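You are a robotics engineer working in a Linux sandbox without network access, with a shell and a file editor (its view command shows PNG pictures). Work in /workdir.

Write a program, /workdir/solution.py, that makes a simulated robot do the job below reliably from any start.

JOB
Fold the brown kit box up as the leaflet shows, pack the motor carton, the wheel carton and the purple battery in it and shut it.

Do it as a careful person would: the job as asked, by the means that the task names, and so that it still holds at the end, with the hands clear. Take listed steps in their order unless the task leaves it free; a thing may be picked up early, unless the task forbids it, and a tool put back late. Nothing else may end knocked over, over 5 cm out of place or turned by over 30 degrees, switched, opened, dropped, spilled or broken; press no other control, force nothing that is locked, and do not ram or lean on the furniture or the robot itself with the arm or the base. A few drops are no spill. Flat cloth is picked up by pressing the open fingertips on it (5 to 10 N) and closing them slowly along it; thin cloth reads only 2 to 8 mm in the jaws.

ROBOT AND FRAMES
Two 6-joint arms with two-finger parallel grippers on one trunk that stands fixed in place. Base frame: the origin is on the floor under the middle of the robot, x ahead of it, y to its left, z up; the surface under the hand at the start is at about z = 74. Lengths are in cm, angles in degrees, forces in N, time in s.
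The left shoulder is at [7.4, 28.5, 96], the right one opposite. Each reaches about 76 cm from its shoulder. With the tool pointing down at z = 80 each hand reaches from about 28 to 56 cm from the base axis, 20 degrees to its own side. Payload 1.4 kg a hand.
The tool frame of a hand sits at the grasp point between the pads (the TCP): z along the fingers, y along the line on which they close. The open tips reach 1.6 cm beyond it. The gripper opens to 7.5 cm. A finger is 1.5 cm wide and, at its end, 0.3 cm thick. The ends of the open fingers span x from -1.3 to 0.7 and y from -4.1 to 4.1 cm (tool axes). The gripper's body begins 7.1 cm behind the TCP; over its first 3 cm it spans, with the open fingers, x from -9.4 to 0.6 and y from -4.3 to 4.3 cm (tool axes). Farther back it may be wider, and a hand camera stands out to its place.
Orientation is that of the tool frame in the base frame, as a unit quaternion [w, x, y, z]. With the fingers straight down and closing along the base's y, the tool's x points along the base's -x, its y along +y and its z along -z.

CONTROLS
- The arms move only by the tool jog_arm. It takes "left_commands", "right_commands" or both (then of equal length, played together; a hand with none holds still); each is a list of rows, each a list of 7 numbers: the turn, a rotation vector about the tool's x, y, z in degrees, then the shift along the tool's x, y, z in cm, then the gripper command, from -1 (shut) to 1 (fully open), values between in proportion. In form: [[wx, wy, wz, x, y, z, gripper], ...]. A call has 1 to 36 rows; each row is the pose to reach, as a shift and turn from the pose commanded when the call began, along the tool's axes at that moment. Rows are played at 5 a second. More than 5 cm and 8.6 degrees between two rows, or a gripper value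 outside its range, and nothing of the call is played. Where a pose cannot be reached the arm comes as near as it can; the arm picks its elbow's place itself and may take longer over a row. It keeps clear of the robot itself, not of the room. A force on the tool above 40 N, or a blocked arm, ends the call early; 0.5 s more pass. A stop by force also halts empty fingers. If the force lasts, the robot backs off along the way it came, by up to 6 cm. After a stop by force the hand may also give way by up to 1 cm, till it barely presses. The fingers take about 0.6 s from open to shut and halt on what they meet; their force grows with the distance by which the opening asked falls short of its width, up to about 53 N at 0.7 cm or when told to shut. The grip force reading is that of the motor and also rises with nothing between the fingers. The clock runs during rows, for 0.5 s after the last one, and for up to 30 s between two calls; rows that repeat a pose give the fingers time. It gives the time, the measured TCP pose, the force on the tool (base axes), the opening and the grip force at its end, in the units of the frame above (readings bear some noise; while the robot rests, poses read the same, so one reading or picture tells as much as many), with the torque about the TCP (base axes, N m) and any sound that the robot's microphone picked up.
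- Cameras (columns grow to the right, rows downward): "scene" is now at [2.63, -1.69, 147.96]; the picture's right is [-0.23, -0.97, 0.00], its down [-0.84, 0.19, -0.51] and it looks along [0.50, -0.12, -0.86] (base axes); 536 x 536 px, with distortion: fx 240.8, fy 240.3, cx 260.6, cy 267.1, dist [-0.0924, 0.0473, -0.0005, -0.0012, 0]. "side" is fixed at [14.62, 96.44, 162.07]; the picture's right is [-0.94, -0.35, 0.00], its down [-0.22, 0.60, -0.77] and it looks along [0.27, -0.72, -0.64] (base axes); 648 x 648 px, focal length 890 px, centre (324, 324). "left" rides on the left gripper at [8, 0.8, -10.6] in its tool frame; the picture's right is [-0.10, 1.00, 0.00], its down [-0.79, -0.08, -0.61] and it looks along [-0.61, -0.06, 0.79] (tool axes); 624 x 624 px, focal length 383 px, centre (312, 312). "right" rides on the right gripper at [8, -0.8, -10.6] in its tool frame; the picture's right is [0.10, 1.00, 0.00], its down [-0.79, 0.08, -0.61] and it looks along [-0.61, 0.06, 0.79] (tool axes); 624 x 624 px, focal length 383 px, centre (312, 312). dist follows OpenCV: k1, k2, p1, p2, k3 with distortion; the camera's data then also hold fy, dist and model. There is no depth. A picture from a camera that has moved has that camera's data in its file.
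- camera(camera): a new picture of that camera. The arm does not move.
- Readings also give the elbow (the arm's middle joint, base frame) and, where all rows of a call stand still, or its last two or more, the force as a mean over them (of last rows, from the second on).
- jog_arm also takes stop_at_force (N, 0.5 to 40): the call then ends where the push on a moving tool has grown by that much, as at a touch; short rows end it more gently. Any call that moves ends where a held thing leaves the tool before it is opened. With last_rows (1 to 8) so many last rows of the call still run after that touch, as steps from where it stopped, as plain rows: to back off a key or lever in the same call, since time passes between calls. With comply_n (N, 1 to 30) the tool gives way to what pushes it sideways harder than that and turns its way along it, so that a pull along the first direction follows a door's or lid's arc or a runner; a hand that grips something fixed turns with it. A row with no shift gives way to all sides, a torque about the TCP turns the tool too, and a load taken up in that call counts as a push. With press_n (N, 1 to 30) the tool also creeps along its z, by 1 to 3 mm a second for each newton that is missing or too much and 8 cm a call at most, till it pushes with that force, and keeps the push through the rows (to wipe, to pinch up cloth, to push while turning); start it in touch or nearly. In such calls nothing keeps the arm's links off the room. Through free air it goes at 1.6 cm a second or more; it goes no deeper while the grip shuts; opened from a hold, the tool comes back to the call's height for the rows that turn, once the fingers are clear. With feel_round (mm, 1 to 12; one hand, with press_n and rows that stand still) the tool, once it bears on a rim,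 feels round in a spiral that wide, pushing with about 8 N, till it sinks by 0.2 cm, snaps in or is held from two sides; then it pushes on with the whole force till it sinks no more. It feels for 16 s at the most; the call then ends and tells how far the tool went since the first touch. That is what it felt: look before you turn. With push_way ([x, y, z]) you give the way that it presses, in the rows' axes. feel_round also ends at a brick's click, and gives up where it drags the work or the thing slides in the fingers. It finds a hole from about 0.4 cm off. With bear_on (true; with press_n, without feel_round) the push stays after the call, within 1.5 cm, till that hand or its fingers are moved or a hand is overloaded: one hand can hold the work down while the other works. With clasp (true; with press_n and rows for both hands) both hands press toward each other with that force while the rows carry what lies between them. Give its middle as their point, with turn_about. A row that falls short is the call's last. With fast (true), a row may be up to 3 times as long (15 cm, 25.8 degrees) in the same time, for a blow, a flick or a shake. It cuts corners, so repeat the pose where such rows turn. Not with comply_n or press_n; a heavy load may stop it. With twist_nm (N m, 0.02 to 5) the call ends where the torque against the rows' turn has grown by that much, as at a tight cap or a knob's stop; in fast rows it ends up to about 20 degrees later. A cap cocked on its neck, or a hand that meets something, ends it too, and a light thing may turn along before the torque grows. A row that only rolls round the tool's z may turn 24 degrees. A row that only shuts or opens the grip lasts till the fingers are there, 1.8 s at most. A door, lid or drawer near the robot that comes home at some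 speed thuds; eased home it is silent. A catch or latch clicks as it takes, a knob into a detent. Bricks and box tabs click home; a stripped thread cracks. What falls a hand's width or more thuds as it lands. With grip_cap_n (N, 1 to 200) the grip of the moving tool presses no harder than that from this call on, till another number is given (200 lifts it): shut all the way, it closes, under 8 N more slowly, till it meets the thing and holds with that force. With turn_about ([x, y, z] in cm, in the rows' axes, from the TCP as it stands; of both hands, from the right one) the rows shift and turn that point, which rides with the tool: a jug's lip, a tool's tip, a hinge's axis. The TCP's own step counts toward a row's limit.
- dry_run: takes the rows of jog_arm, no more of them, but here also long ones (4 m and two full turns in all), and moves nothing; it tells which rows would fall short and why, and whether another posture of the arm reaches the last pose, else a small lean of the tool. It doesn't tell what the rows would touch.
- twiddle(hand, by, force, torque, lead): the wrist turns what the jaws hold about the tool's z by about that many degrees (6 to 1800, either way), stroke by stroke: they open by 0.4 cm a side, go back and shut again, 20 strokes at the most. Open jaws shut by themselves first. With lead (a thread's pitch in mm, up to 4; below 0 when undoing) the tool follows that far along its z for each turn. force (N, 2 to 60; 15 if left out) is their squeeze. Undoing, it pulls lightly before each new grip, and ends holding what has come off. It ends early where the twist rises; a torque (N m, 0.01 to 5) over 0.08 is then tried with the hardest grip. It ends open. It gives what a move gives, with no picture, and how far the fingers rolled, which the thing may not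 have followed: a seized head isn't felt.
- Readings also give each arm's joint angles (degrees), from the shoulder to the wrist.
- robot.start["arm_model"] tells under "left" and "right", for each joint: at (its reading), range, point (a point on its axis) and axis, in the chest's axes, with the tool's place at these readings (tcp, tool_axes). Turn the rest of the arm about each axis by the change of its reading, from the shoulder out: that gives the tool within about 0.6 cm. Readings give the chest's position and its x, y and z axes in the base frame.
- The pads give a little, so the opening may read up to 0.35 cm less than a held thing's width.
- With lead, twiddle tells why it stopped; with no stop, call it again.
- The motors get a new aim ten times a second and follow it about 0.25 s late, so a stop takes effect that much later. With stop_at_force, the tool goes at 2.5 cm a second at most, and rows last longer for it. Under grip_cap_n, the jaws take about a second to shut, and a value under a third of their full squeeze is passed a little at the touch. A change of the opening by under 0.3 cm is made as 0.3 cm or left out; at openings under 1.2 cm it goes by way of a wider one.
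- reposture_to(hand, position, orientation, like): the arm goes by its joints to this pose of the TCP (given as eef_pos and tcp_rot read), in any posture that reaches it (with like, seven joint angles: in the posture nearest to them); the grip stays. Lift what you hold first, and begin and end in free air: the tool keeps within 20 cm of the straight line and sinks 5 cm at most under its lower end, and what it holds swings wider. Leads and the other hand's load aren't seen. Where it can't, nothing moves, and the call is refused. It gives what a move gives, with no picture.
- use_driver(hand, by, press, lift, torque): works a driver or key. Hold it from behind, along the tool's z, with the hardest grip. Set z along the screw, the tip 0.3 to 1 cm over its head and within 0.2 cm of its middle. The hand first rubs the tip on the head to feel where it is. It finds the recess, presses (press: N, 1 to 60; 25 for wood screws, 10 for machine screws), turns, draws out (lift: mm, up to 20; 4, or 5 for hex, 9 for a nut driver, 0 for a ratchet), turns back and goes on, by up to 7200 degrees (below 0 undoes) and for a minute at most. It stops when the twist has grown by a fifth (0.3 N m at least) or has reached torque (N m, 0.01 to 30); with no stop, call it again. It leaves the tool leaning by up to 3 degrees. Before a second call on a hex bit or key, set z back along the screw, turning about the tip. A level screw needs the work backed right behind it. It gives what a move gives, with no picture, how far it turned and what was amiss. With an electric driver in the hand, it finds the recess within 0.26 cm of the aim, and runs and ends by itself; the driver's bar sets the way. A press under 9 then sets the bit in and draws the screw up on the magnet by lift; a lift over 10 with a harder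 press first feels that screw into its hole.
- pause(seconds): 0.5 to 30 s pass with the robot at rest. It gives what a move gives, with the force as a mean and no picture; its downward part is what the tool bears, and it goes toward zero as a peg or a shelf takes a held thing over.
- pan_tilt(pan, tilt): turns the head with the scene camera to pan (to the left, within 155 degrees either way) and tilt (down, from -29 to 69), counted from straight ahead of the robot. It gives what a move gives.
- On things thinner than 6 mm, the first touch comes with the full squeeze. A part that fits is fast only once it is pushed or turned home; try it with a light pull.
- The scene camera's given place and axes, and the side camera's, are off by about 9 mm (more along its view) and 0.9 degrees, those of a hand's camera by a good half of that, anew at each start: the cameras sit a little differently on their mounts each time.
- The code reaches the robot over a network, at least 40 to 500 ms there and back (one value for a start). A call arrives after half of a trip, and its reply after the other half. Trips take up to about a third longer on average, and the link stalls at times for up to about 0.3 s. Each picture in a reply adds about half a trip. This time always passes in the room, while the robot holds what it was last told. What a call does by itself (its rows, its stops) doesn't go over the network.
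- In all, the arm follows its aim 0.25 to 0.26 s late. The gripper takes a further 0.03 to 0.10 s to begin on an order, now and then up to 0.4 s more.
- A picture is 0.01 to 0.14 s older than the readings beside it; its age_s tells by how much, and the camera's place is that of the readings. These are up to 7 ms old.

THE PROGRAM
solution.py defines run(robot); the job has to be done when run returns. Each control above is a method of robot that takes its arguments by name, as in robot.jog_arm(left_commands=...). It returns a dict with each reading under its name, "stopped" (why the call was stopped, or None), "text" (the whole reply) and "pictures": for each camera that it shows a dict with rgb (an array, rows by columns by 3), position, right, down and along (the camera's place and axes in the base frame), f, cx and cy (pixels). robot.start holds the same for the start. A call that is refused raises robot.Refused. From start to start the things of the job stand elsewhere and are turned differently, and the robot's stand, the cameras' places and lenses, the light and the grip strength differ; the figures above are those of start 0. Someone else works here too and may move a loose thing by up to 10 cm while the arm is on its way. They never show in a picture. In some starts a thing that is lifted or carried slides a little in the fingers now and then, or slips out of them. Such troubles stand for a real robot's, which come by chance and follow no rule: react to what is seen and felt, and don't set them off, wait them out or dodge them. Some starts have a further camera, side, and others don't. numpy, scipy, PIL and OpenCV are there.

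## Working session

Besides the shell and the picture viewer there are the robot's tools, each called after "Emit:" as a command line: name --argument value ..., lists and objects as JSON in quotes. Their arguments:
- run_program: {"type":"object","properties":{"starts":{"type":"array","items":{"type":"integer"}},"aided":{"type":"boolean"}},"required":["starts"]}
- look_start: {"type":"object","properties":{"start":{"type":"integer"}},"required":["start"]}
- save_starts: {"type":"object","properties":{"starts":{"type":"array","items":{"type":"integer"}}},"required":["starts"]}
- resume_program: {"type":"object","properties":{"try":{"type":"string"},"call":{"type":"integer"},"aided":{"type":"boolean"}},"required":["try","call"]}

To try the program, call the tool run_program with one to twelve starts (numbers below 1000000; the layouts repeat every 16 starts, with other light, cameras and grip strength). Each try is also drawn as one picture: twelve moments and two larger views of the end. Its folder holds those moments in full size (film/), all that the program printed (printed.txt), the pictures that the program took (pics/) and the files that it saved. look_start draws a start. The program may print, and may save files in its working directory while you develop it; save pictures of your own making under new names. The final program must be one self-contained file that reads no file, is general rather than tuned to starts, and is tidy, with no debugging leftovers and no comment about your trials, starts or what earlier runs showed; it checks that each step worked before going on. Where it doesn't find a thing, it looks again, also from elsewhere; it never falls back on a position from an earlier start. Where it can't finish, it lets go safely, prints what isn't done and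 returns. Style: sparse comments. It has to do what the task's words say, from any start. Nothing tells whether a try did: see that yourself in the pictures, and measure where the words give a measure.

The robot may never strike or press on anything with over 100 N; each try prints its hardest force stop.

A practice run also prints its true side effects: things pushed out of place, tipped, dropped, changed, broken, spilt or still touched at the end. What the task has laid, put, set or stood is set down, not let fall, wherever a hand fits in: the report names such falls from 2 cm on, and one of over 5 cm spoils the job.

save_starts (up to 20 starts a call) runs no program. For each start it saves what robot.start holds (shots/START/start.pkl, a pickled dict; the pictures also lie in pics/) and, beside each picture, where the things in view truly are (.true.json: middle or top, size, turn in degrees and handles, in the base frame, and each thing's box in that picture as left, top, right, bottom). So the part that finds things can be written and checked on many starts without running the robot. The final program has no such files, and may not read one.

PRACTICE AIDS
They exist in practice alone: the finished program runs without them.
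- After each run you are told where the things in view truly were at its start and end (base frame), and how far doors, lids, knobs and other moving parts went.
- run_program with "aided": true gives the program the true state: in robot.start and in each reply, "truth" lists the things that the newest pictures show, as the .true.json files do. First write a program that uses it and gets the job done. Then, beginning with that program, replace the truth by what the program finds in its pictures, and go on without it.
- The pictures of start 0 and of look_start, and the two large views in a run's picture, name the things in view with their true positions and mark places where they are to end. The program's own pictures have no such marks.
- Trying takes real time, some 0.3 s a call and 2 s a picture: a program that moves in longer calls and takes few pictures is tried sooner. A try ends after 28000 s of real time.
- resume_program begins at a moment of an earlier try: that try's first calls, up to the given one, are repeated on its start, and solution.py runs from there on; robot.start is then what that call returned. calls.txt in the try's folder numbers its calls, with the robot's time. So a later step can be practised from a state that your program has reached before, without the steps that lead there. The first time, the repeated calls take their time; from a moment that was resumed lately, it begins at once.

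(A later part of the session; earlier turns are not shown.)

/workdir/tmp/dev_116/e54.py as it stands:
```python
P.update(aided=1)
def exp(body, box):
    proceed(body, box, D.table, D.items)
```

```bash
cd /workdir && cat dev/see.py dev/sight.py
```

```text
class View:
    """A picture with its camera; R holds the camera's right, down and along as columns."""
    def __init__(s, pic):
        s.rgb = pic['rgb']
        s.p, s.R = np.array(pic['position'], float), np.array([pic['right'], pic['down'], pic['along']], float).T
        s.K = np.array([[pic['f'], 0, pic['cx']], [0, pic.get('fy', pic['f']), pic['cy']], [0, 0, 1]], float)
        if 'dist' in pic:
            s.rgb = cv2.undistort(s.rgb, s.K, np.array(pic['dist'], float))
        c = cv2.GaussianBlur(s.rgb.astype(np.float32), (0, 0), 0.6)
        s.grey = np.log(c[..., :2].mean(2) + 10)
        s.free = np.ones(s.grey.shape, np.uint8)

    def project(s, P, pose=None):
        p, R = pose or (s.p, s.R)
        q = (P - p) @ R
        return q[..., :2] / np.maximum(q[..., 2:], 1e-3) * s.K.diagonal()[:2] + s.K[:2, 2]

    def ground(s, uv, z):
        d = np.concatenate([(uv - s.K[:2, 2]) / s.K.diagonal()[:2], np.ones_like(uv[..., :1])], -1) @ s.R.T
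        return s.p + d * (z - s.p[2]) / d[..., 2:]

    def sample(s, image, uv):
        flat = uv.reshape(len(uv), -1, 2).astype(np.float32)
        return cv2.remap(image, flat, None, cv2.INTER_LINEAR, borderMode=cv2.BORDER_CONSTANT).reshape(uv.shape[:-1])


def placed(angles):
    F = frames(angles)
    R = np.array([F[n][0] for n in NAMES])[SITE_PANEL]
    t = np.array([F[n][1] for n in NAMES])[SITE_PANEL]
    return F, R, np.einsum('nij,nj->ni', R, SITE_AT) + t


class Edges:
    """How well the picture shows each piece of edge, at offsets across its expected place."""
    def __init__(s, view, pose, angles, reach, which=None):
        eye = pose[0]
        F, R, P = placed(angles)
        half, up = np.einsum('nij,nj->ni', R, SITE_HALF), R[:, :, 2]
        out = np.cross(half, up)
        out /= np.linalg.norm(out, axis=1, keepdims=True)
        look = eye - P
        face = np.sign((look * up).sum(1))
        crease = SITE_CHILD >= 0
        bend = np.array([angles.get(n, 0.0) for n in NAMES])[SITE_CHILD] * crease
        shows = ~crease & ((look * out).sum(1) > 0)
        s.lift = np.where(shows, 0, face * CARD / 2)[:, None] * up
        s.lift -= (crease * face * CARD / 2 * np.tan(np.radians(np.clip(bend, 0, 100)) / 2))[:, None] * out
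        P = P + s.lift
        uv = view.project(P, pose)
        along = (view.project(P + half, pose) - view.project(P - half, pose)) / 2
        length = np.linalg.norm(along, axis=1)
        normal = along[:, ::-1] * [-1, 1] / (length[:, None] + 1e-6)
        across = lambda d: abs(((view.project(P + d, pose) - uv) * normal).sum(1))
        width = np.where(crease, across(0.3 * out), shows * across(CARD / 2 * up))
        ok = (((P - eye) @ pose[1][:, 2]) > 4) & (length > 1.5) & (view.sample(view.free, uv) > 0)
        ok &= ~crease | (abs((look * up).sum(1)) > 0.15 * np.linalg.norm(look, axis=1))
        if which is not None:
            ok &= which
        ok[ok] = ~hidden(F, eye, P[ok])
        s.view, s.ids = view, np.flatnonzero(ok)
        s.uv, s.normal, s.lift = uv[ok], normal[ok], s.lift[ok]
        s.offsets = np.arange(-reach, reach + 0.1, 0.5)
        if not ok.any():
            s.odds = np.zeros((0, len(s.offsets)))
            return
        pad = 16
        steps = np.arange(-reach - pad / 2, reach + pad / 2 + 0.1, 0.5)
        grid = (s.uv[:, None, None] + steps[:, None, None] * s.normal[:, None, None]
                + np.linspace(-0.85, 0.85, 9)[:, None] * along[ok][:, None, None])
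        grey, seen = view.sample(view.grey, grid).mean(2), view.sample(view.free, grid).min(2) > 0
        rows, mid = np.arange(len(grey))[:, None], np.arange(len(s.offsets)) + pad
        at = lambda k: grey[rows, mid + k]
        flank = np.clip(np.round(2 * width[ok] + 3), 4, pad).astype(int)[:, None]
        core = np.clip(np.round(width[ok]), 1, 4).astype(int)[:, None]
        line = np.minimum(at(flank), at(-flank)) - (at(core) + at(0) + at(-core)) / 3
        step = abs(at(2) + at(3) - at(-2) - at(-3) - 0.3 * (at(8) - at(-8))) / 2
        flat = (crease & (bend < 20))[ok, None]
        sure = (shows & (width > 0.6))[ok, None]
        strength = np.where(flat, line / 0.018, np.where(sure, np.maximum(line / 0.05, np.minimum(step / 0.04, 0.8)),
                                                         np.maximum(line / 0.05, step / 0.025)))
        strength = np.maximum(strength, 0)
        odds = 0.05 + strength ** 2 / (1 + strength ** 2) * (1 + 0.15 * np.minimum(strength, 6))
        valid = seen[rows, mid] & seen[rows, mid + flank] & seen[rows, mid - flank]
        s.odds = np.where(valid, odds, 0.2)

    def shift(s, pose, P):
        return ((s.view.project(P[s.ids] + s.lift, pose) - s.uv) * s.normal).sum(1)

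    def match(s, shift, sigma):
        """The likely offset of each piece near the given one, and its weight."""
        near = np.exp(-0.5 * ((s.offsets - shift[:, None]) / sigma) ** 2)
        w = near * s.odds ** 2
        total = w.sum(1) + 1e-9
        level = total / (near.sum(1) + 1e-9)
        return (w * s.offsets).sum(1) / total, level / (level + 0.1)

    def score(s, shift):
        k = np.clip(np.round((shift - s.offsets[0]) * 2), 0, len(s.offsets) - 1).astype(int)
        return np.log(s.odds[np.arange(len(k)), k] / 0.2)


def refine(views, state, x0, spread, sigmas=(6, 4, 3, 2, 1.5, 1), which=None):
    """Fits x to the edges in the views; state(x) gives each camera's pose in the box's frame, and the angles."""
    x = np.array(x0, float)
    for sigma in sigmas:
        poses, angles = state(x)
        edges = [Edges(v, p, angles, np.ceil(3 * sigma + 2), which) for v, p in zip(views, poses)]

        def shifts(x):
            poses, angles = state(x)
            P = placed(angles)[2]
            return [e.shift(p, P) for e, p in zip(edges, poses)]
        zero = np.concatenate(shifts(x))
        J = np.array([np.concatenate(shifts(x + 0.01 * d)) - zero for d in np.eye(len(x))]).T / 0.01
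        cuts, dx = np.cumsum([len(e.ids) for e in edges])[:-1], np.zeros(len(x))
        for _ in range(8):
            now = np.split(J @ dx, cuts)
            aim, w = map(np.concatenate, zip(*[e.match(d, sigma) for e, d in zip(edges, now)]))
            w = w / (1.0 + 0.3 * sigma ** 2)
            info = J.T @ (J * w[:, None])
            new = np.linalg.solve(info + np.diag(spread ** -2.0), J.T @ (w * aim) + (x0 - x) / spread ** 2)
            dx += 1.5 * (new - dx)
        x += dx
    scores = [e.score(d) for e, d in zip(edges, np.split(J @ dx, cuts))]
    return x, info, edges, scores


def cardish(view):
    """Leaves out of the view what is not coloured like card or wood."""
    c = cv2.GaussianBlur(view.rgb.astype(np.float32), (0, 0), 1.5)
    warm = (c[..., 0] - c[..., 2]) / (c[..., 0] + 8)
    other = cv2.morphologyEx((warm < 0.3).astype(np.uint8), cv2.MORPH_OPEN, np.ones((7, 7)))
    view.free = 1 - cv2.dilate(other, np.ones((7, 7)))
    return view


def search(view, middle, reach, yaws, scale, count=4):
    """The likeliest places (x, y, yaw) of the flat blank within reach of middle."""
    n = cv2.getOptimalDFTSize(int(2 * (reach + 36) * scale))
    axis = (np.arange(n) - n // 2) / scale
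    P = np.stack([*np.meshgrid(middle[0] + axis, middle[1] + axis), np.full((n, n), middle[2] + CARD)], -1)
    uv = view.project(P)
    seen = cv2.erode(view.sample(view.free, uv) * ((P - view.p) @ view.R[:, 2] > 3), np.ones((5, 5)))
    g = cv2.GaussianBlur(view.sample(cv2.GaussianBlur(view.grey, (0, 0), 0.1 + scale / 4), uv), (0, 0), 0.3 * scale)
    xx, yy, xy = (cv2.Sobel(g, -1, *d, ksize=3) for d in ((2, 0), (0, 2), (1, 1)))
    lines = (xx - yy + 2j * xy) * (xx + yy > 0) * seen
    lines /= abs(lines) + 4 * np.median(abs(lines[lines != 0])) if lines.any() else 1
    spectrum = fft2(lines.astype(np.complex64))
    at = np.concatenate([SITE_AT + t * SITE_HALF for t in (-0.75, -0.25, 0.25, 0.75)]) @ [1, 1j, 0]
    way = np.tile(SITE_HALF @ [1, 1j, 0], 4)
    near = abs(axis) <= reach
    found = []
    for yaw in yaws:
        turn = np.exp(1j * np.radians(yaw))
        q, pattern = at * turn * scale, np.zeros((n, n), np.complex64)
        np.add.at(pattern, (np.round(q.imag).astype(int), np.round(q.real).astype(int)), -(way * turn) ** 2 / abs(way))
        fit = ifft2(spectrum * fft2(pattern).conj()).real[near][:, near]
        i, j = np.unravel_index(fit.argmax(), fit.shape)
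        found.append((fit[i, j], middle[0] + axis[near][j], middle[1] + axis[near][i], yaw))
    best = []
    for _, *x in sorted(found, reverse=True):
        if all((abs(np.subtract(x, b)) > (2, 2, 3)).any() for b in best):
            best.append(np.array(x))
    return best[:count]


PARKED = {'left': Aim((27, 42, 98), DOWN, OPEN), 'right': Aim((27, -32, 98), DOWN, OPEN)}


class Box:
    """Where the box is believed to stand, and how far each panel is folded."""
    def __init__(s, *place):
        s.angles, s.tries = {n: 0.0 for n in NAMES[1:]}, collections.Counter()
        s.move(*place)

    def move(s, x, y, yaw, tilt=0.0):
        """The tilt is about the front wall's foot."""
        s.place, s.tilt, s.R = V(x, y, yaw), tilt, rot(Z, yaw) @ rot(X, tilt)
        s.o = V(x, y, TABLE) + (s.R - rot(Z, yaw)) @ V(0, 8.8, 0)

    def moved(s, *place):
        other = Box(*place)
        other.angles = dict(s.angles)
        return other

    def way_to(s, goal):
        here = V(*s.place, s.tilt)
        return [s.moved(*(here + (V(*goal, 0)[:4] - here) * t)) for t in np.linspace(0, 1, 6)[1:]]

    def folded(s, angles):
        other = s.moved(*s.place, s.tilt)
        other.angles.update(angles)
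        return other

    def outline(s):
        return placed(s.angles)[2] @ s.R.T + s.o

    def at(s, *uvw):
        return s.o + s.R @ np.ravel(uvw)

    def local(s, p):
        return (p - s.o) @ s.R

    def aim(s, p, R, gap=0.0, F=(0, 0, 0), at=TIP):
        return Aim(s.at(p), s.R @ R, gap, s.R @ F, at)


def fit_blank(view, guesses, spread, sigmas):
    """The camera's pose over the flat blank: score, pose, and the information on shifts and turns about a point ahead of it."""
    best = None
    ahead = view.R[:, 2] * 15
    for x, y, yaw in guesses:
        B = rot(Z, yaw)
        pivot, arm, R = B.T @ (view.p + ahead - (x, y, TABLE)), -B.T @ ahead, B.T @ view.R
        state = lambda d: ([(pivot + d[:3] + turned(d[3:]) @ arm, turned(d[3:]) @ R)], {})
        d, info, _, (score,) = refine([view], state, np.zeros(6), spread, sigmas)
        if best is None or score.sum() > best[0].sum():
            best = score, state(d)[0][0], info
    return best if len(best[0]) > 50 and best[0].mean() > 0.85 else None


def find_blank(body):
    """The flat blank as the scene camera places it, the view, and that camera's pose in the blank's frame."""
    for pan, tilt in ((None, None), (10, 55), (-10, 62), (25, 62)):
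        if pan is not None:
            body.call('pan_tilt', pan=pan, tilt=tilt)
        view = body.view('scene')
        guesses = search(view, V(42, 8, TABLE), 26, np.arange(-180, 180, 2), 3)
        fit = fit_blank(view, guesses, V(3, 3, 1, 0.7, 0.7, 3), (2, 1.5, 1, 1))
        if fit:
            p, R = fit[1]
            yaw = rotvec(view.R @ R.T)[2]
            aside = rot(Z, yaw) @ (p - R[:, 2] * p[2] / R[2, 2])
            return Box(*(view.ground(view.K[:2, 2], TABLE) - aside)[:2], yaw), view, fit[1]
    raise Trouble('the flat box was not found')


def fingertips(arm, views):
    """The ends of the open fingers in the picture and on the tool. The hand is dark in every view, and is masked from now on."""
    red = np.max([cv2.GaussianBlur(v.rgb[..., 0].astype(np.float32), (0, 0), 0.5) for v in views], 0)
    arm.blind = cv2.dilate((red < 0.58 * np.median(red[:len(red) // 3])).astype(np.uint8), np.ones((11, 11))) > 0
    ends, found = np.array([(0.5, s * (OPEN / 2 + 0.15), 1.55) for s in (-1, 1)]), []
    for corner in views[0].project(ends, views[0].eye).astype(int) - 40:
        w = cv2.resize(red[corner[1]:corner[1] + 90, corner[0]:corner[0] + 80], None, fx=4, fy=4, interpolation=cv2.INTER_CUBIC)
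        dark = w < (np.percentile(w[200:], 5) + np.median(w[:200])) / 2
        labels = cv2.connectedComponents(cv2.morphologyEx(dark.astype(np.uint8), cv2.MORPH_OPEN, np.ones((9, 9))))[1]
        ys, xs = np.nonzero(labels == np.bincount(labels[-1], minlength=2)[1:].argmax() + 1)
        if not len(ys):
            raise Trouble('a fingertip does not show in its camera')
        found.append(corner + V(xs[ys < ys.min() + 16].mean() + 0.5, ys.min()) / 4 - 0.5)
    return np.array(found), ends


def survey_poses(arm, box, count):
    """Poses over the blank that differ widely in their joints, the first looking straight down."""
    poses = []
    for v, out, across, roll in itertools.product((-6, 8), (0.1, 0.5, 0.9), (-0.5, 0, 0.5), (-90, -45, 0, 45, 90)):
        target = box.at(0, v, 0)
        radial = unit(target - (6, 30 * SIDE[arm.name], TABLE))
        R = tool(radial * out + np.cross(Z, radial) * across - Z, rot(Z, roll) @ -radial)
        aim = Aim(target - R[:, 2] * 11 / math.sqrt(-R[2, 2]) - R[:, 0] * 2, R, OPEN)
        parts = aim.p + np.array([(8, 0, -12), (-9, 0, -12), (0, 0, -20)]) @ R.T
        if arm.free(aim, 12) and parts[:, 0].min() > 24 and parts[:, 2].min() > TABLE + 10:
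            poses.append((aim, arm.joints(aim), (R @ V(-0.3, 0, 0.95))[2]))
    if len(poses) < count:
        raise Trouble(f'the box is out of the {arm.name} hand\'s reach')
    chosen = [min(poses, key=lambda p: p[2])]
    while len(chosen) < count:
        chosen.append(max(poses, key=lambda p: min(np.linalg.norm((p[1] - c[1]) * (2, 2, 2, 1, 1, 0.6)) for c in chosen)))
    return [c[0] for c in chosen]


def adjust(body, box, rough, sightings, tips):
    """Fits the joints' errors, the cameras' mounts and the blank's place to all that was seen."""
    def misses(x):
        B, out = rot(Z, x[2]), [(x[:3] - rough) / (1.5, 1.5, 0.9)]
        for h, errors in zip(HANDS, x[3:].reshape(2, 12)):
            out.append(errors / np.repeat([3.5, 0.5, 0.5], [6, 3, 3]))
            for view, (p, R), weight in sightings[h]:
                P, C = view.arm.camera(view.q, view.eye, errors[:6], errors[6:])
                P, C = B.T @ (P - (*x[:2], TABLE)), B.T @ C
                out.append(weight @ np.r_[P + 15 * C[:, 2] - p - 15 * R[:, 2], rotvec(C @ R.T)])
            if h in tips:
                view, pixels, ends = tips[h]
                out.append((view.project(ends, (view.eye[0] + errors[6:9], turned(errors[9:]) @ view.eye[1])) - pixels).ravel())
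        return np.concatenate(out)
    x = np.concatenate([box.place] + [np.r_[a.offset, a.mount] for a in body.arm.values()])
    x = least_squares(misses, x, loss='soft_l1', f_scale=2.0, x_scale='jac', max_nfev=30).x
    box.move(*x[:3])
    for arm, errors in zip(body.arm.values(), x[3:].reshape(2, 12)):
        arm.offset, arm.mount = errors[:6], errors[6:]
        arm.aim = Aim(*fk(arm.name, arm.sent - arm.way * arm.slack + arm.sag + arm.offset), arm.aim.gap, at=np.zeros(3)).on(TIP)
    return misses(x)


def calibrate(body, box):
    rough, sightings, tips = box.place, {h: [] for h in HANDS}, {}
    for h, arm in body.arm.items():
        views = []
        for aim in survey_poses(arm, box, 10):
            body.swing(**{h: aim})
            view = body.view(h)
            views.append(view)
            fit = fit_blank(view, [box.place], V(1, 1, 1, 2, 2, 2), (6, 4, 3, 2, 1.5, 1)) if sightings[h] else None
            fit = fit or fit_blank(view, search(view, box.o, 7, box.place[2] + np.arange(-12, 13, 1.5), 4), V(3, 3, 3, 6, 6, 3), (10, 8, 6, 4, 3, 2, 1.5, 1, 1))
            if fit:
                noise = np.linalg.inv(fit[2] + 1e-3 * np.eye(6)) + np.diag(np.repeat([0.12, 0.3], 3) ** 2)
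                sightings[h].append((view, fit[1], np.linalg.cholesky(np.linalg.inv(noise)).T))
                if len(sightings[h]) >= 6:
                    tips[h] = (view, *fingertips(arm, views))
                m = adjust(body, box, rough, sightings, tips)
                print(h, len(fit[0]), round(fit[0].mean(), 2), 'rms', np.sqrt((m ** 2).mean()).round(2), arm.offset.round(1), arm.mount.round(2), box.place.round(2))  #DEV
            else: print(h, 'missed')  #DEV
            if h in tips:
                break
        else:
            raise Trouble(f'the {h} camera did not make out the flat box')
        body.swing(**{h: PARKED[h]})


class Table:
    """The x of the table's near edge and of the leaflet's foot, the y of its right end, and the places that other things cover."""
    ys = np.arange(-62, 46, 0.5)

    def __init__(s, view, box):
        P = np.stack(np.broadcast_arrays(*np.meshgrid(np.arange(12, 80, 0.5), s.ys), TABLE), -1)
        red, blue = (view.sample(view.rgb[..., k].astype(np.float32), view.project(P)) + 8 for k in (0, 2))
        warm = 1 - blue / red
        usual = lambda a: np.median(a[(abs(P[..., 0] - box.o[0]) < 8) & (warm > 0.25)])
        wood = (warm > 0.7 * usual(warm)) & (red > 0.4 * usual(red))
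        rise = np.convolve(wood[s.ys > -36].mean(0), np.repeat([1, -1], 6), 'same')
        s.edge = P[0, np.argmax(rise[:60]), 0] + 1.0
        bare = ((warm > 0.85 * usual(warm)) & wood & (P[..., 0] > s.edge)).sum(1) > 12
        s.end = s.ys[s.ys < -38][~bare[s.ys < -38]].max(initial=-62)
        beside = (P[..., 0] > s.edge + 1) & (P[..., 1] > -36) & (abs(box.local(P)[..., :2] - (0, 7.4)) > (12, 25)).any(-1)
        solid = lambda mask: cv2.morphologyEx((mask & beside).astype(np.uint8), cv2.MORPH_OPEN, np.ones((3, 3))) > 0
        white = solid((warm < 0.7 * usual(warm)) & (blue > 1.3 * usual(blue)) & (P[..., 0] > 44))
        s.things = P[solid(warm < 0.1) | white][:, :2]
        labels = cv2.connectedComponents(white.astype(np.uint8))[1]
        leaflet = labels == np.bincount(labels[white], minlength=2)[1:].argmax() + 1
        s.foot = cv2.erode(np.where(leaflet, P[..., 0], 200).min(1), np.ones((17, 1))).ravel()

    def clearance(s, points):
        """How far the points keep from a wall at the table's end and from the leaflet, which leans back and is 27 cm high."""
        x, y, z = (points - TABLE * Z).T
        return np.minimum(np.maximum((np.interp(y, s.ys, s.foot) - x) * 0.88 + z * 0.47, z - 27), y - s.end + 3)

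    def gap(s, place, low, high):
        """How far the things keep from a rectangle in the frame of a box at that place; below zero if they reach into it."""
        q = (s.things - place[:2]) @ rot(Z, place[2])[:2, :2]
        return np.maximum(low - q, q - high).max(1).min(initial=9)

    def spot(s, box, x, y, near, low, high):
        """The place closest to (x, y) that lies `near` behind the edge and has the rectangle free; None if the box stands about as well."""
        def cost(p):
            short = np.maximum([s.edge + near - p[0], -s.gap(p, low, high)], 0)
            return ((p[0] - x) / 3) ** 2 + ((p[1] - y) / 3.5) ** 2 + (((p[2] + 180) % 360 - 180) / 5) ** 2 + (short * (short + 1.5)).sum()
        best = min((V(a, b, 0) for a in np.arange(32, 46.1, 0.5) for b in np.arange(4, 19.1, 0.5)), key=cost)
        return best if cost(box.place) > cost(best) + 1.2 else None


def survey(body):
    """Finds the blank and draws it to where it will be folded; there it serves to calibrate the arms and the cameras."""
    for h in HANDS:
        body.settle(h, PARKED[h])
    for _ in range(12):
        box, view, _ = find_blank(body)
        body.use(Table(view, box))
        before, goal = box.place, tray_place(body, box)
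        print('scene', before, goal)  #DEV
        try:
            if goal is not None and off(box, goal, 3, 9):
                drag(body, box, goal)
            else:
                calibrate(body, box)
                again, view, (p, R) = find_blank(body)
                if not off(again, before, 0.8, 1.5):
                    body.head = view.p, view.R = box.at(p), box.R @ R
                    body.use(Table(view, box))
                    return box
        except Trouble as why:
            print(f'survey: {why}')
            body.recover()
        body.swing(**PARKED)
    raise Trouble('the flat box could not be brought into reach and measured')


ITEMS = {'motor carton': (6.2, 3.2, 3.0), 'wheel carton': (4.4, 4.4, 2.4), 'purple battery': (4.8, 2.6, 1.7)}


class Item:
    """A thing to pack: its length, width and height as it lies, the middle of its underside, and its turn."""
    def __init__(s, name):
        s.name, s.size, s.foot, s.yaw = name, V(*ITEMS[name]), None, 0.0

    def __str__(s):
        return s.name

    def put(s, foot, yaw):
        s.foot, s.yaw = foot, yaw

    def corners(s):
        return s.foot + np.array(list(itertools.product((-0.5, 0.5), (-0.5, 0.5), (0, 1)))) * s.size @ rot(Z, s.yaw).T

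    def packed(s, box):
        q = box.local(s.corners())
        return (abs(q[:, :2] - (0, 0.5)) < (7.7, 6.7)).all() and q[:, 2].max() < 4.3

    def crowded(s, grip):
        return 0
```

```bash
cd /workdir && cat dev/look.py dev/pack.py dev/debug.py dev/e54.py dev/lib.py dev/mock.py
```

```text
WAYS = 12


def line_maps(view, tolerances):
    """Per tolerance in pixels and per direction, the log odds that an edge of the model belongs at each pixel."""
    g = cv2.GaussianBlur(view.grey, (0, 0), 0.9)
    gx, gy, xx, xy, yy = (cv2.Sobel(g, -1, *d, ksize=3) for d in ((1, 0), (0, 1), (2, 0), (1, 1), (0, 2)))
    free, maps = view.free.astype(np.float32), []
    blur = lambda a, sigma: cv2.blur(cv2.blur(a, (int(1.2 * sigma) * 2 + 1,) * 2), (int(1.2 * sigma) * 2 + 1,) * 2)
    mean = lambda a, sigma: blur(a * free, sigma) / (blur(free, sigma) + 1e-3)
    u, v = np.mgrid[-9:10, -9:10][::-1]
    for way in np.arange(WAYS) * np.pi / WAYS:
        c, s = math.cos(way), math.sin(way)
        kernel = np.exp(-0.5 * ((u * c + v * s) / view.stroke) ** 2 - 0.5 * ((v * c - u * s) / 0.5) ** 2).astype(np.float32)
        along = lambda a: cv2.filter2D(a, -1, kernel / kernel.sum())
        strength = np.hypot(along(c * gy - s * gx) / 2, np.maximum(along(s * s * xx - 2 * s * c * xy + c * c * yy), 0) * 1.5)
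        strength = np.maximum(strength - 0.7 * np.hypot(along(c * gx + s * gy) / 2, 0), 0)
        odds = 1 - 1 / (1 + (strength / TUNE['level']) ** 3)
        usual = mean(odds, 16) + TUNE['floor']
        maps.append([np.log(TUNE['miss'] + mean(odds, t) / usual) * free for t in tolerances])
    return np.array(maps).swapaxes(0, 1)


TUNE = dict(level=0.05, floor=0.08, miss=0.45)


def lookup(view, maps, ends):
    """What the maps give for pieces of edge, from their two ends in the camera's frame."""
    a, b = (q[..., :2] / np.maximum(q[..., 2:], 1) * view.K.diagonal()[:2].astype(q.dtype) for q in ends)
    d, at = b - a, ((a + b) / 2 + view.K[:2, 2] + 0.5).astype(int)
    way = np.round(np.arctan2(d[..., 1], d[..., 0]) * (WAYS / np.pi)).astype(int) % WAYS
    within = ((at >= 0) & (at < maps.shape[:0:-1])).all(-1)
    at *= within[..., None]
    return maps[way, at[..., 1], at[..., 0]] * within * np.minimum(np.hypot(d[..., 0], d[..., 1]) / 11, 1)


def pieces(angles):
    """The panels' frames, and the middle and half length of each piece of edge."""
    F, middles, halves = frames(angles), [], []
    shape = np.broadcast_shapes(*map(np.shape, angles.values()))
    for k, (R, t) in enumerate(F.values()):
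        R = np.broadcast_to(R, shape + (3, 3)).swapaxes(-1, -2)
        middles.append(SITE_AT[SITE_PANEL == k] @ R + t[..., None, :])
        halves.append(SITE_HALF[SITE_PANEL == k] @ R)
    return F, np.concatenate(middles, -2), np.concatenate(halves, -2)


def rate(views, poses, angles, level):
    """How well the views show the box with these angles, which may be arrays of guesses."""
    F, P, half = pieces(angles)
    return sum((lookup(v, v.maps[level], [(P + s * half - p) @ R for s in (-1, 1)]) * ~hidden(F, p, P)).sum(-1) for v, (p, R) in zip(views, poses))


def sweep(views, box, reach, step, turns, level, count=1):
    """The likeliest places of the box around its present one."""
    F, P, half = pieces(box.angles)
    axis = np.arange(-reach, reach + 0.01, step)
    shifts = np.array(list(itertools.product(axis, axis, [0])))
    fits = np.zeros((len(turns), len(shifts)))
    for view in views:
        shown = np.flatnonzero(~hidden(F, box.local(view.p), P))[::1 + (len(shifts) > 200)]
        for fit, turn in zip(fits, turns):
            b = box.moved(*(box.place + (0, 0, turn)), box.tilt)
            ends = [((P[shown] + s * half[shown]) @ b.R.T + b.o - view.p) @ view.R for s in (-1, 1)]
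            fit += lookup(view, view.maps[level], [q.astype(np.float32) + (shifts @ view.R).astype(np.float32)[:, None] for q in ends]).sum(1)
    places = (box.place + shifts + np.reshape(turns, (-1, 1, 1)) * Z).reshape(-1, 3)
    fits, best = fits.ravel(), []
    for _ in range(count):
        best.append(places[fits.argmax()])
        fits[(abs(places - best[-1]) < (2.5, 2.5, 7)).all(1)] = -np.inf
    return best


RANGES = {'side': (0, 126), 'ear': (-60, 126), 'front wall': (0, 91), 'wall top': (0, 91), 'inner wall': (0, 101),
          'back wall': (-36, 91), 'lid': (-6, 97), 'flap': (-20, 121), 'wing': (-10, 121)}
RANGES = {n: next(r for k, r in RANGES.items() if n.endswith(k)) for n in NAMES[1:]}


def seen_from(views, box):
    return [(box.local(v.p), box.R.T @ v.R) for v in views]


def bend(views, box, expected, level):
    """Tries each crease over its whole range, and chained ones in pairs; an angle that is not expected has to show clearly."""
    poses = seen_from(views, box)
    loose = [n for n in expected]
    pairs = [(a, b) for a, b in (('back wall', 'lid'), ('front wall', 'wall top')) if a in loose and b in loose]
    for names in pairs + [(n,) for n in loose]:
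        axes = [np.r_[np.arange(*RANGES[n], 4 if len(names) == 1 else 7), box.angles[n]] for n in names]
        if len(names) == 2:
            axes = [a[np.abs(a[:, None] - expected[n]).min(1) < 43] for a, n in zip(axes, names)]
        guesses = dict(zip(names, (g.ravel() for g in np.meshgrid(*axes))))
        fit = rate(views, poses, {**box.angles, **guesses}, level)
        for n, a in guesses.items():
            fit -= TUNE['doubt'] * np.log1p((np.abs(a[:, None] - expected[n]).min(1) / 8) ** 2)
        box.angles.update({n: a[fit.argmax()] for n, a in guesses.items()})


TUNE.update(doubt=1.0)


def polish(views, box, loose, sigmas):
    """Fits place and angles to the edges, allowing for small errors in the cameras' poses. Returns the scores and those errors."""
    n = 3 + len(loose)

    def state(x):
        b = box.moved(*x[:3], box.tilt)
        return ([(p + d[:3], R @ turned(d[3:])) for (p, R), d in zip(seen_from(views, b), x[n:].reshape(-1, 6))],
                {**box.angles, **dict(zip(loose, x[3:]))})
    x = np.r_[box.place, [box.angles[k] for k in loose], np.zeros(6 * len(views))]
    spread = np.concatenate([(1, 1, 3), [6] * len(loose), *[np.repeat(v.error, 3) for v in views]])
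    x, info, _, scores = refine(views, state, x, spread, sigmas)
    box.move(*x[:3], box.tilt)
    box.angles.update(zip(loose, x[3:]))
    return scores, state(x)[0]


def perceive(views, box, expected):
    for v in views:
        v.maps = line_maps(v, v.tolerances)
    found = []
    for place in sweep(views, box, 12, 1.0, np.arange(-15, 16, 3), 0, 2):
        b = box.moved(*place, box.tilt)
        b.move(*sweep(views, b, 1.5, 0.5, np.arange(-3, 3.1, 1.5), 0)[0], box.tilt)
        bend(views, b, expected, 0)
        b.move(*sweep(views, b, 0.75, 0.25, np.arange(-2, 2.1, 1), 1)[0], box.tilt)
        bend(views, b, expected, 1)
        found.append((rate(views, seen_from(views, b), b.angles, 1), len(found), b))
    b = max(found)[2]
    rough = b.moved(*b.place, b.tilt)
    scores, poses = polish(views, b, list(expected), (4, 3, 2, 1.5, 1))
    return b, rough, scores, poses, [f[0] for f in found]


SLOTS_IN_BOX = {'motor carton': (3.8, 0.8), 'wheel carton': (-3.4, 3.2), 'purple battery': (-3.4, -2.8)}


def item_grip(point, heading, tilt, gap, side=0.0):
    """The jaws about a thing on the surface at that point, with the fingers pointing along the heading and down."""
    ahead = rot(Z, heading) @ X
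    return Aim(point + 1.15 * Z, rot(ahead, side) @ tool(ahead * sin(tilt) - Z * cos(tilt), -ahead), gap, at=V(-0.2, 0, 1.0))


def choose_grip(arm, item):
    """The grip on the thing that is in reach and least askew, and the width that it shuts on."""
    options = []
    for quarter, tilt, side in itertools.product(range(4), (22, 29, 36), (0, 9, -9, 18, -18)):
        width = item.size[1 - quarter % 2]
        grip = item_grip(item.foot, item.yaw + 90 * quarter, tilt, min(width + 2.4, OPEN), side)
        room = min(arm.room(grip), arm.room(grip.shifted(8 * Z)))
        cost = abs(side) / 9 + (tilt - 22) / 14 + 0.2 * width + 2 * (width > 5.5) + max(12 - room, 0) / 3 + 2 * item.crowded(grip) + 5 * (not arm.free(grip))
        options.append((cost, len(options), grip, width))
    return min(options)[2:]


def pack(body, box, item):
    """Sets a thing down at its place in the box. It is sighted anew before the fingers go down."""
    arm = body.arm['right']
    for _ in range(4):
        grip, width = choose_grip(arm, item)
        above = grip.shifted(-3 * grip.R[:, 2] + 5 * Z)
        if np.linalg.norm(arm.aim.tcp - above.tcp) < 2 and np.linalg.norm(rotvec(arm.aim.R.T @ above.R)) < 25:
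            break
        body.swing(right=above.but(gap=OPEN))
        sight_item(body, box, item, 'right')
    else:
        raise Trouble(f'the {item.name} does not lie still')
    body.go(right=[grip.shifted(4 * Z), grip], step=1.2, hold=1)
    held = grip.but(gap=0)
    body.go(right=held, hold=6, grip_cap_n=30)
    state(body, box, f'gripped {width}', 'right')  #DEV
    if abs(arm.gap - width + 0.1) > 0.6:
        raise Trouble(f'the {item.name} was missed')
    slot = item_grip(box.at(*SLOTS_IN_BOX[item.name], CARD), box.place[2] + 90, 24, 0)
    body.go(right=held.shifted(7 * Z), carrying=True)
    body.go(right=slot.shifted(7.5 * Z), by_joints=True, carrying=True, hold=2)
    body.go(right=[slot.shifted(Z), slot.but(F=-3 * Z)], step=0.8, hold=2, carrying=True)
    state(body, box, 'set', 'right')  #DEV
    if abs(arm.gap - width + 0.1) > 0.8:
        raise Trouble(f'the {item.name} was lost on the way')
    free = slot.but(gap=min(width + 1.4, OPEN))
    body.go(right=[slot, free, free, free.shifted(4 * Z), free.shifted(8 * Z)], rows=2, grip_cap_n=200)
    item.put(box.at(*SLOTS_IN_BOX[item.name], CARD), box.place[2] + 90 * (width == item.size[1]))


import builtins, pickle, time, base64, zlib, traceback
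np.set_printoptions(suppress=True, linewidth=220, precision=2)
_out = open('out.txt', 'w')
def print(*a):
    builtins.print(*a, file=_out, flush=True)

class D:
    T, fresh, log, pics, calls, clock, last, cps = {}, [], [], [], 0, 0.0, None, {}

def _back():
    t = D.T['brown kit box']
    q = (V(*D.T['lid']['centre']) - t['centre']) @ rot(Z, t['yaw']) @ rot(X, t['tilt'])
    def miss(b):
        R, o = frames({'back wall': b, 'lid': D.T['lid']['now']})['lid']
        return np.linalg.norm((R @ V(0, 21.625, 0.15) + o - (0, 0, 0.15) - q)[1:])
    D.T['back wall'] = dict(D.T.get('back wall', {}), now=float(min(np.arange(-45, 100, 0.5), key=miss)))

def _note(r):
    for t in r.get('truth') or []:
        D.T[t['name'].replace('brown kit box ', '')] = t
    D.fresh = [t['name'].replace('brown kit box ', '') for t in r.get('truth') or []]
    if 'brown kit box' in D.fresh:
        _sides()
        if 'lid' in D.fresh and 'back wall' not in D.fresh: _back(); D.fresh.append('back wall')
    if 'clock' in r: D.clock = r['clock']
    if 'left_eef_pos' in r: D.last = r

_call = Body.call
def _logged(s, control, **kw):
    r = _call(s, control, **kw)
    D.calls += 1
    _note(r)
    D.log.append((D.calls, control, {k: v for k, v in r.items() if k not in ('pictures', 'truth', 'text')}))
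    if control == 'camera':
        D.pics.append(dict(call=D.calls, cam=kw['camera'], pic=r['pictures'][kw['camera']], blind=getattr(s.arm.get(kw['camera']), 'blind', False)))
    else:
        for line in r['text'].split('\n'):
            k = line.split(':')[0]
            if not (k.startswith(('left_', 'right_', 'chest', 'head', 'clock')) or 'joints allow' in k or 'so far' in k):
                print('   !!', D.calls, line)
    return r
Body.call = _logged

def _sides():
    t = D.T['brown kit box']; R = rot(Z, t['yaw']) @ rot(X, t['tilt'] * (t['tilt'] > 1.5))
    for side, sg in (('left', -1), ('right', 1)):
        for e in (' front ear', ' back ear'):
            if side + ' side' not in D.fresh and side + e in D.fresh:
                q, a = (V(*D.T[side + e]['pivot']) - t['centre']) @ R, V(*D.T[side + e]['axis']) @ R
                a = a * np.sign(a[0] * (q[0] - sg * 9.15) + a[2] * q[2])
                D.T[side + ' side'] = dict(now=math.degrees(math.atan2(a[2], sg * a[0]))); D.fresh.append(side + ' side')

def true_box(box):
    t = D.T['brown kit box']
    tilt = t['tilt'] if t['tilt'] > 1.5 else 0
    box.move(*(V(*t['centre']) + rot(Z, t['yaw']) @ V(0, 8.8 * (1 - cos(tilt)) + 0.15 * sin(tilt), 0))[:2], t['yaw'], tilt)
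    for n in NAMES[1:]:
        if n in D.fresh and 'now' in D.T[n]: box.angles[n] = D.T[n]['now']

SHORT = {n: ''.join(w[0] for w in n.split()).upper() for n in NAMES}
SHORT.update({'lid': 'LID', 'lid flap': 'FLAP'})
def state(body, box, tag='', *hands):
    t = D.T.get('brown kit box')
    msg = f"[{D.calls} {D.clock:.0f}s] {tag}:"
    if t:
        d = box.local(V(*t['centre']) + (*D.gauge[:2], 0))
        msg += f" box {d[0]:.1f} {d[1]:.1f} {d[2]:.1f} y{(t['yaw'] + D.gauge[2] - box.place[2] + 180) % 360 - 180:.0f} t{t['tilt']:.0f} | " + ' '.join(f"{SHORT[n]} {D.T[n]['now']:.0f}" for n in NAMES if n in D.fresh and not (box.angles['inner wall'] > 85 and n in LOCKED and abs(D.T[n]['now'] - LOCKED[n]) < 4) and 'now' in D.T[n] and abs(D.T[n]['now']) > 2.5)
    f = lambda v: ','.join(f'{x:.1f}' for x in v)
    for h in hands:
        a = body.arm[h]
        msg += f" | {h[0]} {f(box.local(a.place()))} e {f((a.place() - a.aim.p) @ box.R)} F {','.join(f'{x:.0f}' for x in a.force() @ box.R)} g {a.gap:.1f}/{D.last[h + '_gripper_force']:.0f}"
    print(msg)
    D.cps[D.calls] = snapshot(body, box)

def snapshot(body, box):
    arms = {h: dict(vars(a), aim=dict(vars(a.aim)), table=None, blind=np.packbits(a.blind)) for h, a in body.arm.items()}
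    return pickle.dumps(dict(arms=arms, box=vars(box), calls=D.calls, T=D.T, gauge=D.gauge, clicks=body.clicks, head=body.head, table=D.table and vars(D.table), items=[vars(i) for i in D.items]))

def restore(robot):
    S = pickle.loads(zlib.decompress(base64.b64decode(SAVED)))
    body = Body.__new__(Body); body.robot = robot; body.arm = {}; body.head = S.get('head'); body.clicks = S.get('clicks', 0)
    for h, d in S['arms'].items():
        a = body.arm[h] = Arm.__new__(Arm); a.unsure = True; a.blind = False; a.table = None; vars(a).update(d); a.aim = Aim(**d['aim'])
        if getattr(a.blind, 'dtype', 0) == np.uint8: a.blind = np.unpackbits(a.blind).reshape(624, 624) > 0 if len(a.blind) > 1 else False
    box = Box(0, 0, 0); vars(box).update(S['box']); box.tries = collections.Counter(box.tries)
    D.calls, D.T, D.gauge = S['calls'], S['T'], S.get('gauge', np.zeros(3))
    D.table = Table.__new__(Table); vars(D.table).update(S.get('table') or dict(edge=23, things=np.zeros((0, 2))))
    if not hasattr(D.table, 'foot'): D.table.foot = np.full(len(Table.ys), D.table.things[D.table.things[:, 1] > 0, 0].min(initial=61))
    if len(D.table.foot) < len(Table.ys): D.table.foot = np.r_[np.full(len(Table.ys) - len(D.table.foot), 200), D.table.foot]; D.table.end = -45
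    body.use(D.table)
    D.items = [Item(n) for n in ITEMS]
    for i, d in zip(D.items, S.get('items', ())): vars(i).update(d)
    if 'lid' in D.T: _back()
    if type(robot).__name__ == 'Mock': robot.resume(body, D.T)
    return body, box

def begin(robot):
    body = Body(robot)
    D.items = [Item(n) for n in ITEMS]
    if MOCK(body):
        for h in HANDS: body.settle(h, PARKED[h])
        box = Box(0, 0, 0); true_box(box); D.table = Table.__new__(Table); vars(D.table).update(robot.table)
        body.use(D.table)
    else:
        box = survey(body); D.table = body.table
        print('edge', D.table.edge, 'end', D.table.end, 'foot', D.table.foot[60::20], [a.offset.round(1) for a in body.arm.values()])
    if D.T: t = D.T['brown kit box']; D.gauge = box.place - (*t['centre'][:2], t['yaw']); print('gauge', D.gauge)
    if P.get('aided'): true_items()
    return body, box

def run(robot):
    _note(robot.start)
    D.side = 'side' in robot.start.get('pictures', {}) or globals().get('HAS_SIDE')
    body = None
    try:
        body, box = restore(robot) if 'SAVED' in globals() else begin(robot)
        if type(robot).__name__ == 'Mock': robot.body, robot.box = body, box
        exp(body, box)
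    except Trouble as e:
        print('FAILED', e, [f'{f.name}:{f.lineno}' for f in traceback.extract_tb(e.__traceback__)][1:4])
        if body: state(body, box, 'at failure', *HANDS)
    finally:
        pickle.dump((D.log, D.pics, D.looks), open('log.pkl', 'wb'))
        pickle.dump(D.cps, open('cps.pkl', 'wb'))

MOCK = lambda body: type(body.robot).__name__ == 'Mock'
D.table, D.items, D.looks, D.step, D.gauge = None, [], [], '', np.zeros(3)

def begin_step(body, box, name, arguments, items):
    D.step = name
    box.tries[name] -= 1; D.cps[D.calls] = snapshot(body, box); box.tries[name] += 1
    print(f'## {D.calls} {name}', *[np.round(a, 1) for a in arguments if isinstance(a, (float, int, np.ndarray))])
    return any(name.startswith(k) for k in P.get('stop', ()))

def true_items():
    for i in D.items:
        t = D.T.get(i.name)
        if t: i.put(V(*t['centre'][:2] + D.gauge[:2], t['foot_top_z'][0]), t['yaw'])

def gather(body, box, cameras):
    views = []
    for c in cameras:
        v = body.view(c); D.seen |= set(D.fresh); D.pics[-1]['pose'] = v.p, v.R
        views.append(v)
    return views

def keep(body, box, kind, first):
    D.fresh = list(D.seen)
    D.looks.append(dict(kind=kind, step=D.step, call=D.calls, pics=list(range(first, len(D.pics))), box=pickle.loads(pickle.dumps(vars(box))), items=[dict(vars(i)) for i in D.items],
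                        truth={n: D.T[n] for n in D.seen}, gauge=D.gauge))

def look(body, box, items=()):
    hands, views, first, D.seen = HANDS, [], len(D.pics), set()
    for x in (5, -7):
        home(body, box, hands, x)
        if not MOCK(body): views += gather(body, box, hands)
    if MOCK(body): return
    views += gather(body, box, ['scene'])
    keep(body, box, 'box', first)
    state(body, box, 'look')
    for i in D.items:
        t = D.T.get(i.name)
        if t and i.foot is not None and np.linalg.norm(V(*t['centre'][:2]) + D.gauge[:2] - i.foot[:2]) > 1.2: print('     MOVED', i.name, i.foot, t['centre'], t['yaw'], t['tilt'])
    true_box(box); true_items()
    box.move(*(box.place + D.gauge), box.tilt)
    for v in views: v.error = (0.15, 0.3) if v.arm else (0.3, 0.3)
    before = box.place
    scores, poses = polish(views, box, [], (8, 6, 4, 3, 2, 1.5, 1))
    print('     seen', (box.place - before).round(1), ' '.join(f'{len(s)}/{s.mean():.1f}' for s in scores if len(s)))

def sight_item(body, box, item, camera):
    if MOCK(body): return
    first, D.seen = len(D.pics), set()
    before = item.foot
    gather(body, box, [camera]); keep(body, box, item.name, first); true_items()
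    if np.linalg.norm(before - item.foot) > 1: print('     MOVED', item.name, before, item.foot)
P.update(aided=1)
def exp(body, box):
    proceed(body, box, D.items)
import sys; sys.path.insert(0,'/workdir/dev')
import sys,pickle,json,glob,os,time
for _f in ('kin','model','see','body','sight','look','job'): exec(open(f'/workdir/dev/{_f}.py').read())
np.set_printoptions(suppress=True,linewidth=200,precision=2)
def draw(view,pose,angles,scores=None,edges=None,k=1):
    im=cv2.resize(view.rgb[...,::-1],None,fx=k,fy=k,interpolation=cv2.INTER_CUBIC).copy()
    e=Edges(view,pose,angles,2); sc=e.score(np.zeros(len(e.ids)))
    for p,s in zip(e.uv,sc): cv2.circle(im,(int((p[0]+.5)*k*8-4),int((p[1]+.5)*k*8-4)),10,(0,255,0) if s>0.3 else (0,0,255) if s<-0.3 else (0,255,255),-1,cv2.LINE_AA,3)
    return im
def grid(ims,cols,sz=None,out='/workdir/tmp/a.png'):
    ims=[cv2.resize(i,(sz,sz),interpolation=cv2.INTER_AREA) if sz else i for i in ims]
    while len(ims)%cols: ims.append(ims[0]*0)
    cv2.imwrite(out,np.vstack([np.hstack(ims[i:i+cols]) for i in range(0,len(ims),cols)]))
def start(n): return pickle.load(open(f'/workdir/shots/{n}/start.pkl','rb'))
def truth(n):
    return {t['name'].replace('brown kit box ',''):t for f in glob.glob(f'/workdir/shots/{n}/pics/*.true.json') for t in json.load(open(f))['things']}
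def truebox(T): t=T['brown kit box']; return Box(*t['centre'][:2],t['yaw'])
def loadpic(f):
    d=json.load(open(f.replace('.png','.json'))); d['rgb']=cv2.imread(f)[...,::-1].copy(); return d
def fill(T):
    """True angles of all panels, with parents derived from their children."""
    t=T['brown kit box']; tilt=t['tilt'] if t['tilt']>1.5 else 0
    c,s=math.cos(math.radians(tilt)),math.sin(math.radians(tilt))
    b=Box(*(V(*t['centre'])+rot(Z,t['yaw'])@V(0,8.8*(1-c)+0.15*s,0))[:2],t['yaw'],tilt); A={}
    for n in NAMES[1:]:
        if n in T and 'now' in T[n]: A[n]=T[n]['now']
    for side,sg in (('left',-1),('right',1)):
        for e in (' front ear',' back ear'):
            if side+' side' not in A and side+e in T:
                q=b.local(V(*T[side+e]['pivot'])); a=V(*T[side+e]['axis'])@b.R; a*=np.sign(a[0]*(q[0]-sg*9.15)+a[2]*(q[2]-0.15))
                A[side+' side']=math.degrees(math.atan2(a[2],sg*a[0]))
    return b,A
def looks(run):
    L,P,K=pickle.load(open(glob.glob(f'/workdir/runs/{run}*')[0]+'/log.pkl','rb')); out=[]
    for k in K:
        views=[]
        for i in k['pics']:
            v=View(P[i]['pic']); v.p,v.R=P[i]['pose']; v=cardish(v); v.free*=~np.array(P[i].get('blind',False)); v.cam=P[i]['cam']; views.append(v)
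        box=Box(0,0,0); vars(box).update(k['box']); out.append(dict(k,views=views,box=box))
    return out
import sys, json, glob, os, runpy, pickle
sys.path.insert(0,'/workdir/dev')
from kin import *
import coll
class Mock:
    body=None
    class Refused(Exception): pass
    def __init__(s, n):
        s.start=pickle.load(open(f'/workdir/shots/{n}/start.pkl','rb'))
        T={}
        for f in glob.glob(f'/workdir/shots/{n}/pics/*.true.json'):
            for t in json.load(open(f))['things']: T[t['name']]=t
        if len(sys.argv)>4: T['brown kit box']['centre'][:2]=map(float,sys.argv[2:4]); T['brown kit box']['yaw']=float(sys.argv[4])
        s.start['truth']=list(T.values()); s.trace=[]; s.near={}
        t=T['blue parts tray']; g=np.array([(a,b,0) for a in np.arange(-5.75,6,.5) for b in np.arange(-12,12.1,.5)])@rot(Z,t['yaw']).T+t['centre']
        far=[67,66,61,60.5,54,70,66,59.5,49,51,58,58.5,62,52,70,68][n%16]
        s.table=dict(edge=[26,27,26.5,22.5,21.5,29.5,28.5,22.5,18,20,22,23,21.5,21.5,29,25][n%16],end=[-50,-41,-43,-50,-41,-48,-44,-53,-48,-39,-54,-45,-50,-50,-44,-50][n%16],foot=np.where(np.arange(-62,46,.5)>-9,far,999.),things=np.vstack([g[:,:2],[(far,y) for y in range(-8,36)]]))
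        s.items=[T[k]['centre'] for k in ('motor carton','wheel carton','purple battery')]
        s.cur=dict(s.start,text='clock: 0'); s.P={h:(np.array(s.start[h+'_eef_pos']),quat_R(s.start[h+'_tcp_rot'])) for h in HANDS}
    def resume(s, body, T):
        s.cur['truth']=[t for t in T.values() if 'name' in t]
        for h,a in body.arm.items(): s.P[h]=fk(h,a.sent); s.put(h,*fk(h,a.q))
    def put(s,h,p,R): s.cur[h+'_eef_pos']=list(p); s.cur[h+'_tcp_rot']=R_quat(R)
    def reposture_to(s,hand,position,orientation):
        s.P[hand]=np.array(position),quat_R(orientation); s.put(hand,*s.P[hand]); return dict(s.cur)
    def jog_arm(s, left_commands=None, right_commands=None, **kw):
        if 'part' not in sys._getframe(3).f_locals: return dict(s.cur)
        part=sys._getframe(3).f_locals['part']; hands=sys._getframe(3).f_locals['hands']; body=sys._getframe(3).f_locals['s']
        f=sys._getframe(3); 
        while f.f_code.co_name in ('play','go','swing','<lambda>','push','land','leave'): f=f.f_back
        for row in part:
            Q={h:(row[hands.index(h)][0],row[hands.index(h)][2]) if h in hands else (body.arm[h].sent,body.arm[h].aim) for h in HANDS}
            A={h:ik(h,Q[h][1].tcp,Q[h][1].R) for h in HANDS}; g={h:Q[h][1].gap for h in HANDS}
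            v=[coll.apart(A['left'],A['right'],*g.values()),coll.apart(Q['left'][0],Q['right'][0],*g.values()),min(min(coll.plate(h,A[h],g[h]),coll.plate(h,Q[h][0],g[h])) for h in HANDS),min(coll.floor(h,A[h],g[h]) for h in HANDS),min(body.arm[h].room(Q[h][1]) for h in HANDS),0,coll.items(A['right'],g['right'],s.items) if f.f_code.co_name!='pack' else 9]
            k=f"""{f.f_globals['D'].step}/{f.f_code.co_name}:{f.f_lineno}:{f.f_locals.get("side",f.f_locals.get("name",""))}"""; s.near[k]=np.minimum(s.near.get(k,99),v)
        off=np.max([abs(r[0]-body.arm[h].joints(r[2])) for row in part for h,r in zip(hands,row)],0); s.near[k][5]=min(s.near[k][5],-max(np.linalg.norm(rotvec(fk(h,r[0])[1].T@fk(h,body.arm[h].joints(r[2]))[1])) for h,r in zip(hands,part[-1])))
        if os.environ.get('OFF') and off.max()>9: print(sys._getframe(1).f_globals['D'].calls+1,k,off.round(0),np.max([np.linalg.norm(fk(h,r[0])[0]-fk(h,body.arm[h].joints(r[2]))[0]) for row in part for h,r in zip(hands,row)]).round(1))
        for row in part: s.trace.append({h:(dict(vars(row[hands.index(h)][2])) if h in hands else dict(vars(body.arm[h].aim))) for h in HANDS})
        for h,rows in (('left',left_commands),('right',right_commands)):
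            if rows is None: continue
            assert 1<=len(rows)<=36
            p0,R0=s.P[h]; pp,Rp=p0,R0
            for row in rows:
                R=R0@turned(row[:3]); p=p0+R0@row[3:6]
                k=3 if kw.get('fast') else 1
                assert np.linalg.norm(p-pp)<=5*k and np.linalg.norm(rotvec(R.T@Rp))<=8.6*k, ('row too long',np.linalg.norm(p-pp),np.linalg.norm(rotvec(R.T@Rp)))
                pp,Rp=p,R
            s.P[h]=(p,R); s.put(h,*fk(h,body.arm[h].joints(part[-1][hands.index(h)][2]))); s.cur[h+'_finger_gap']=(rows[-1][6]+1)*3.75 or (f.f_locals['width'] if f.f_code.co_name=='pack' else 0.9 if h=='right' and (f.f_code.co_name=='take_box' or s.cur[h+'_finger_gap']==0.9) else 0.2)
        s.cur['clock']+=len(part)*0.2+0.7
        if f.f_code.co_name=='seat_tabs': body.clicks=2
        return dict(s.cur)
    def camera(s,camera): return dict(text='',pictures={camera:s.start['pictures'].get(camera,s.start['pictures']['scene'])},truth=s.cur['truth'])
    def pause(s,seconds): return s.cur
    def pan_tilt(s,**k): return s.cur
if __name__=='__main__':
    os.makedirs(d:=f'/workdir/tmp/mock{sys.argv[1]}',exist_ok=True); os.chdir(d)
    m=Mock(int(sys.argv[1])); runpy.run_path(os.environ.get('SOL','/workdir/solution.py'))['run'](m); pickle.dump(m.trace,open('trace.pkl','wb'))
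    bad=[l for l in open('out.txt') if 'FAILED' in l or 'cannot' in l or 'missed' in l or 'no room' in l or 'out of' in l][:3]
    print(bad or 'mock ok', round(m.cur['clock']))
    for k,v in m.near.items():
        if (v<(2,1.5,1,0.5,4,-18,0.5)).any(): print('  near',k,'arms/sent/plate/table/joint/endlag/items',v.round(1))
```

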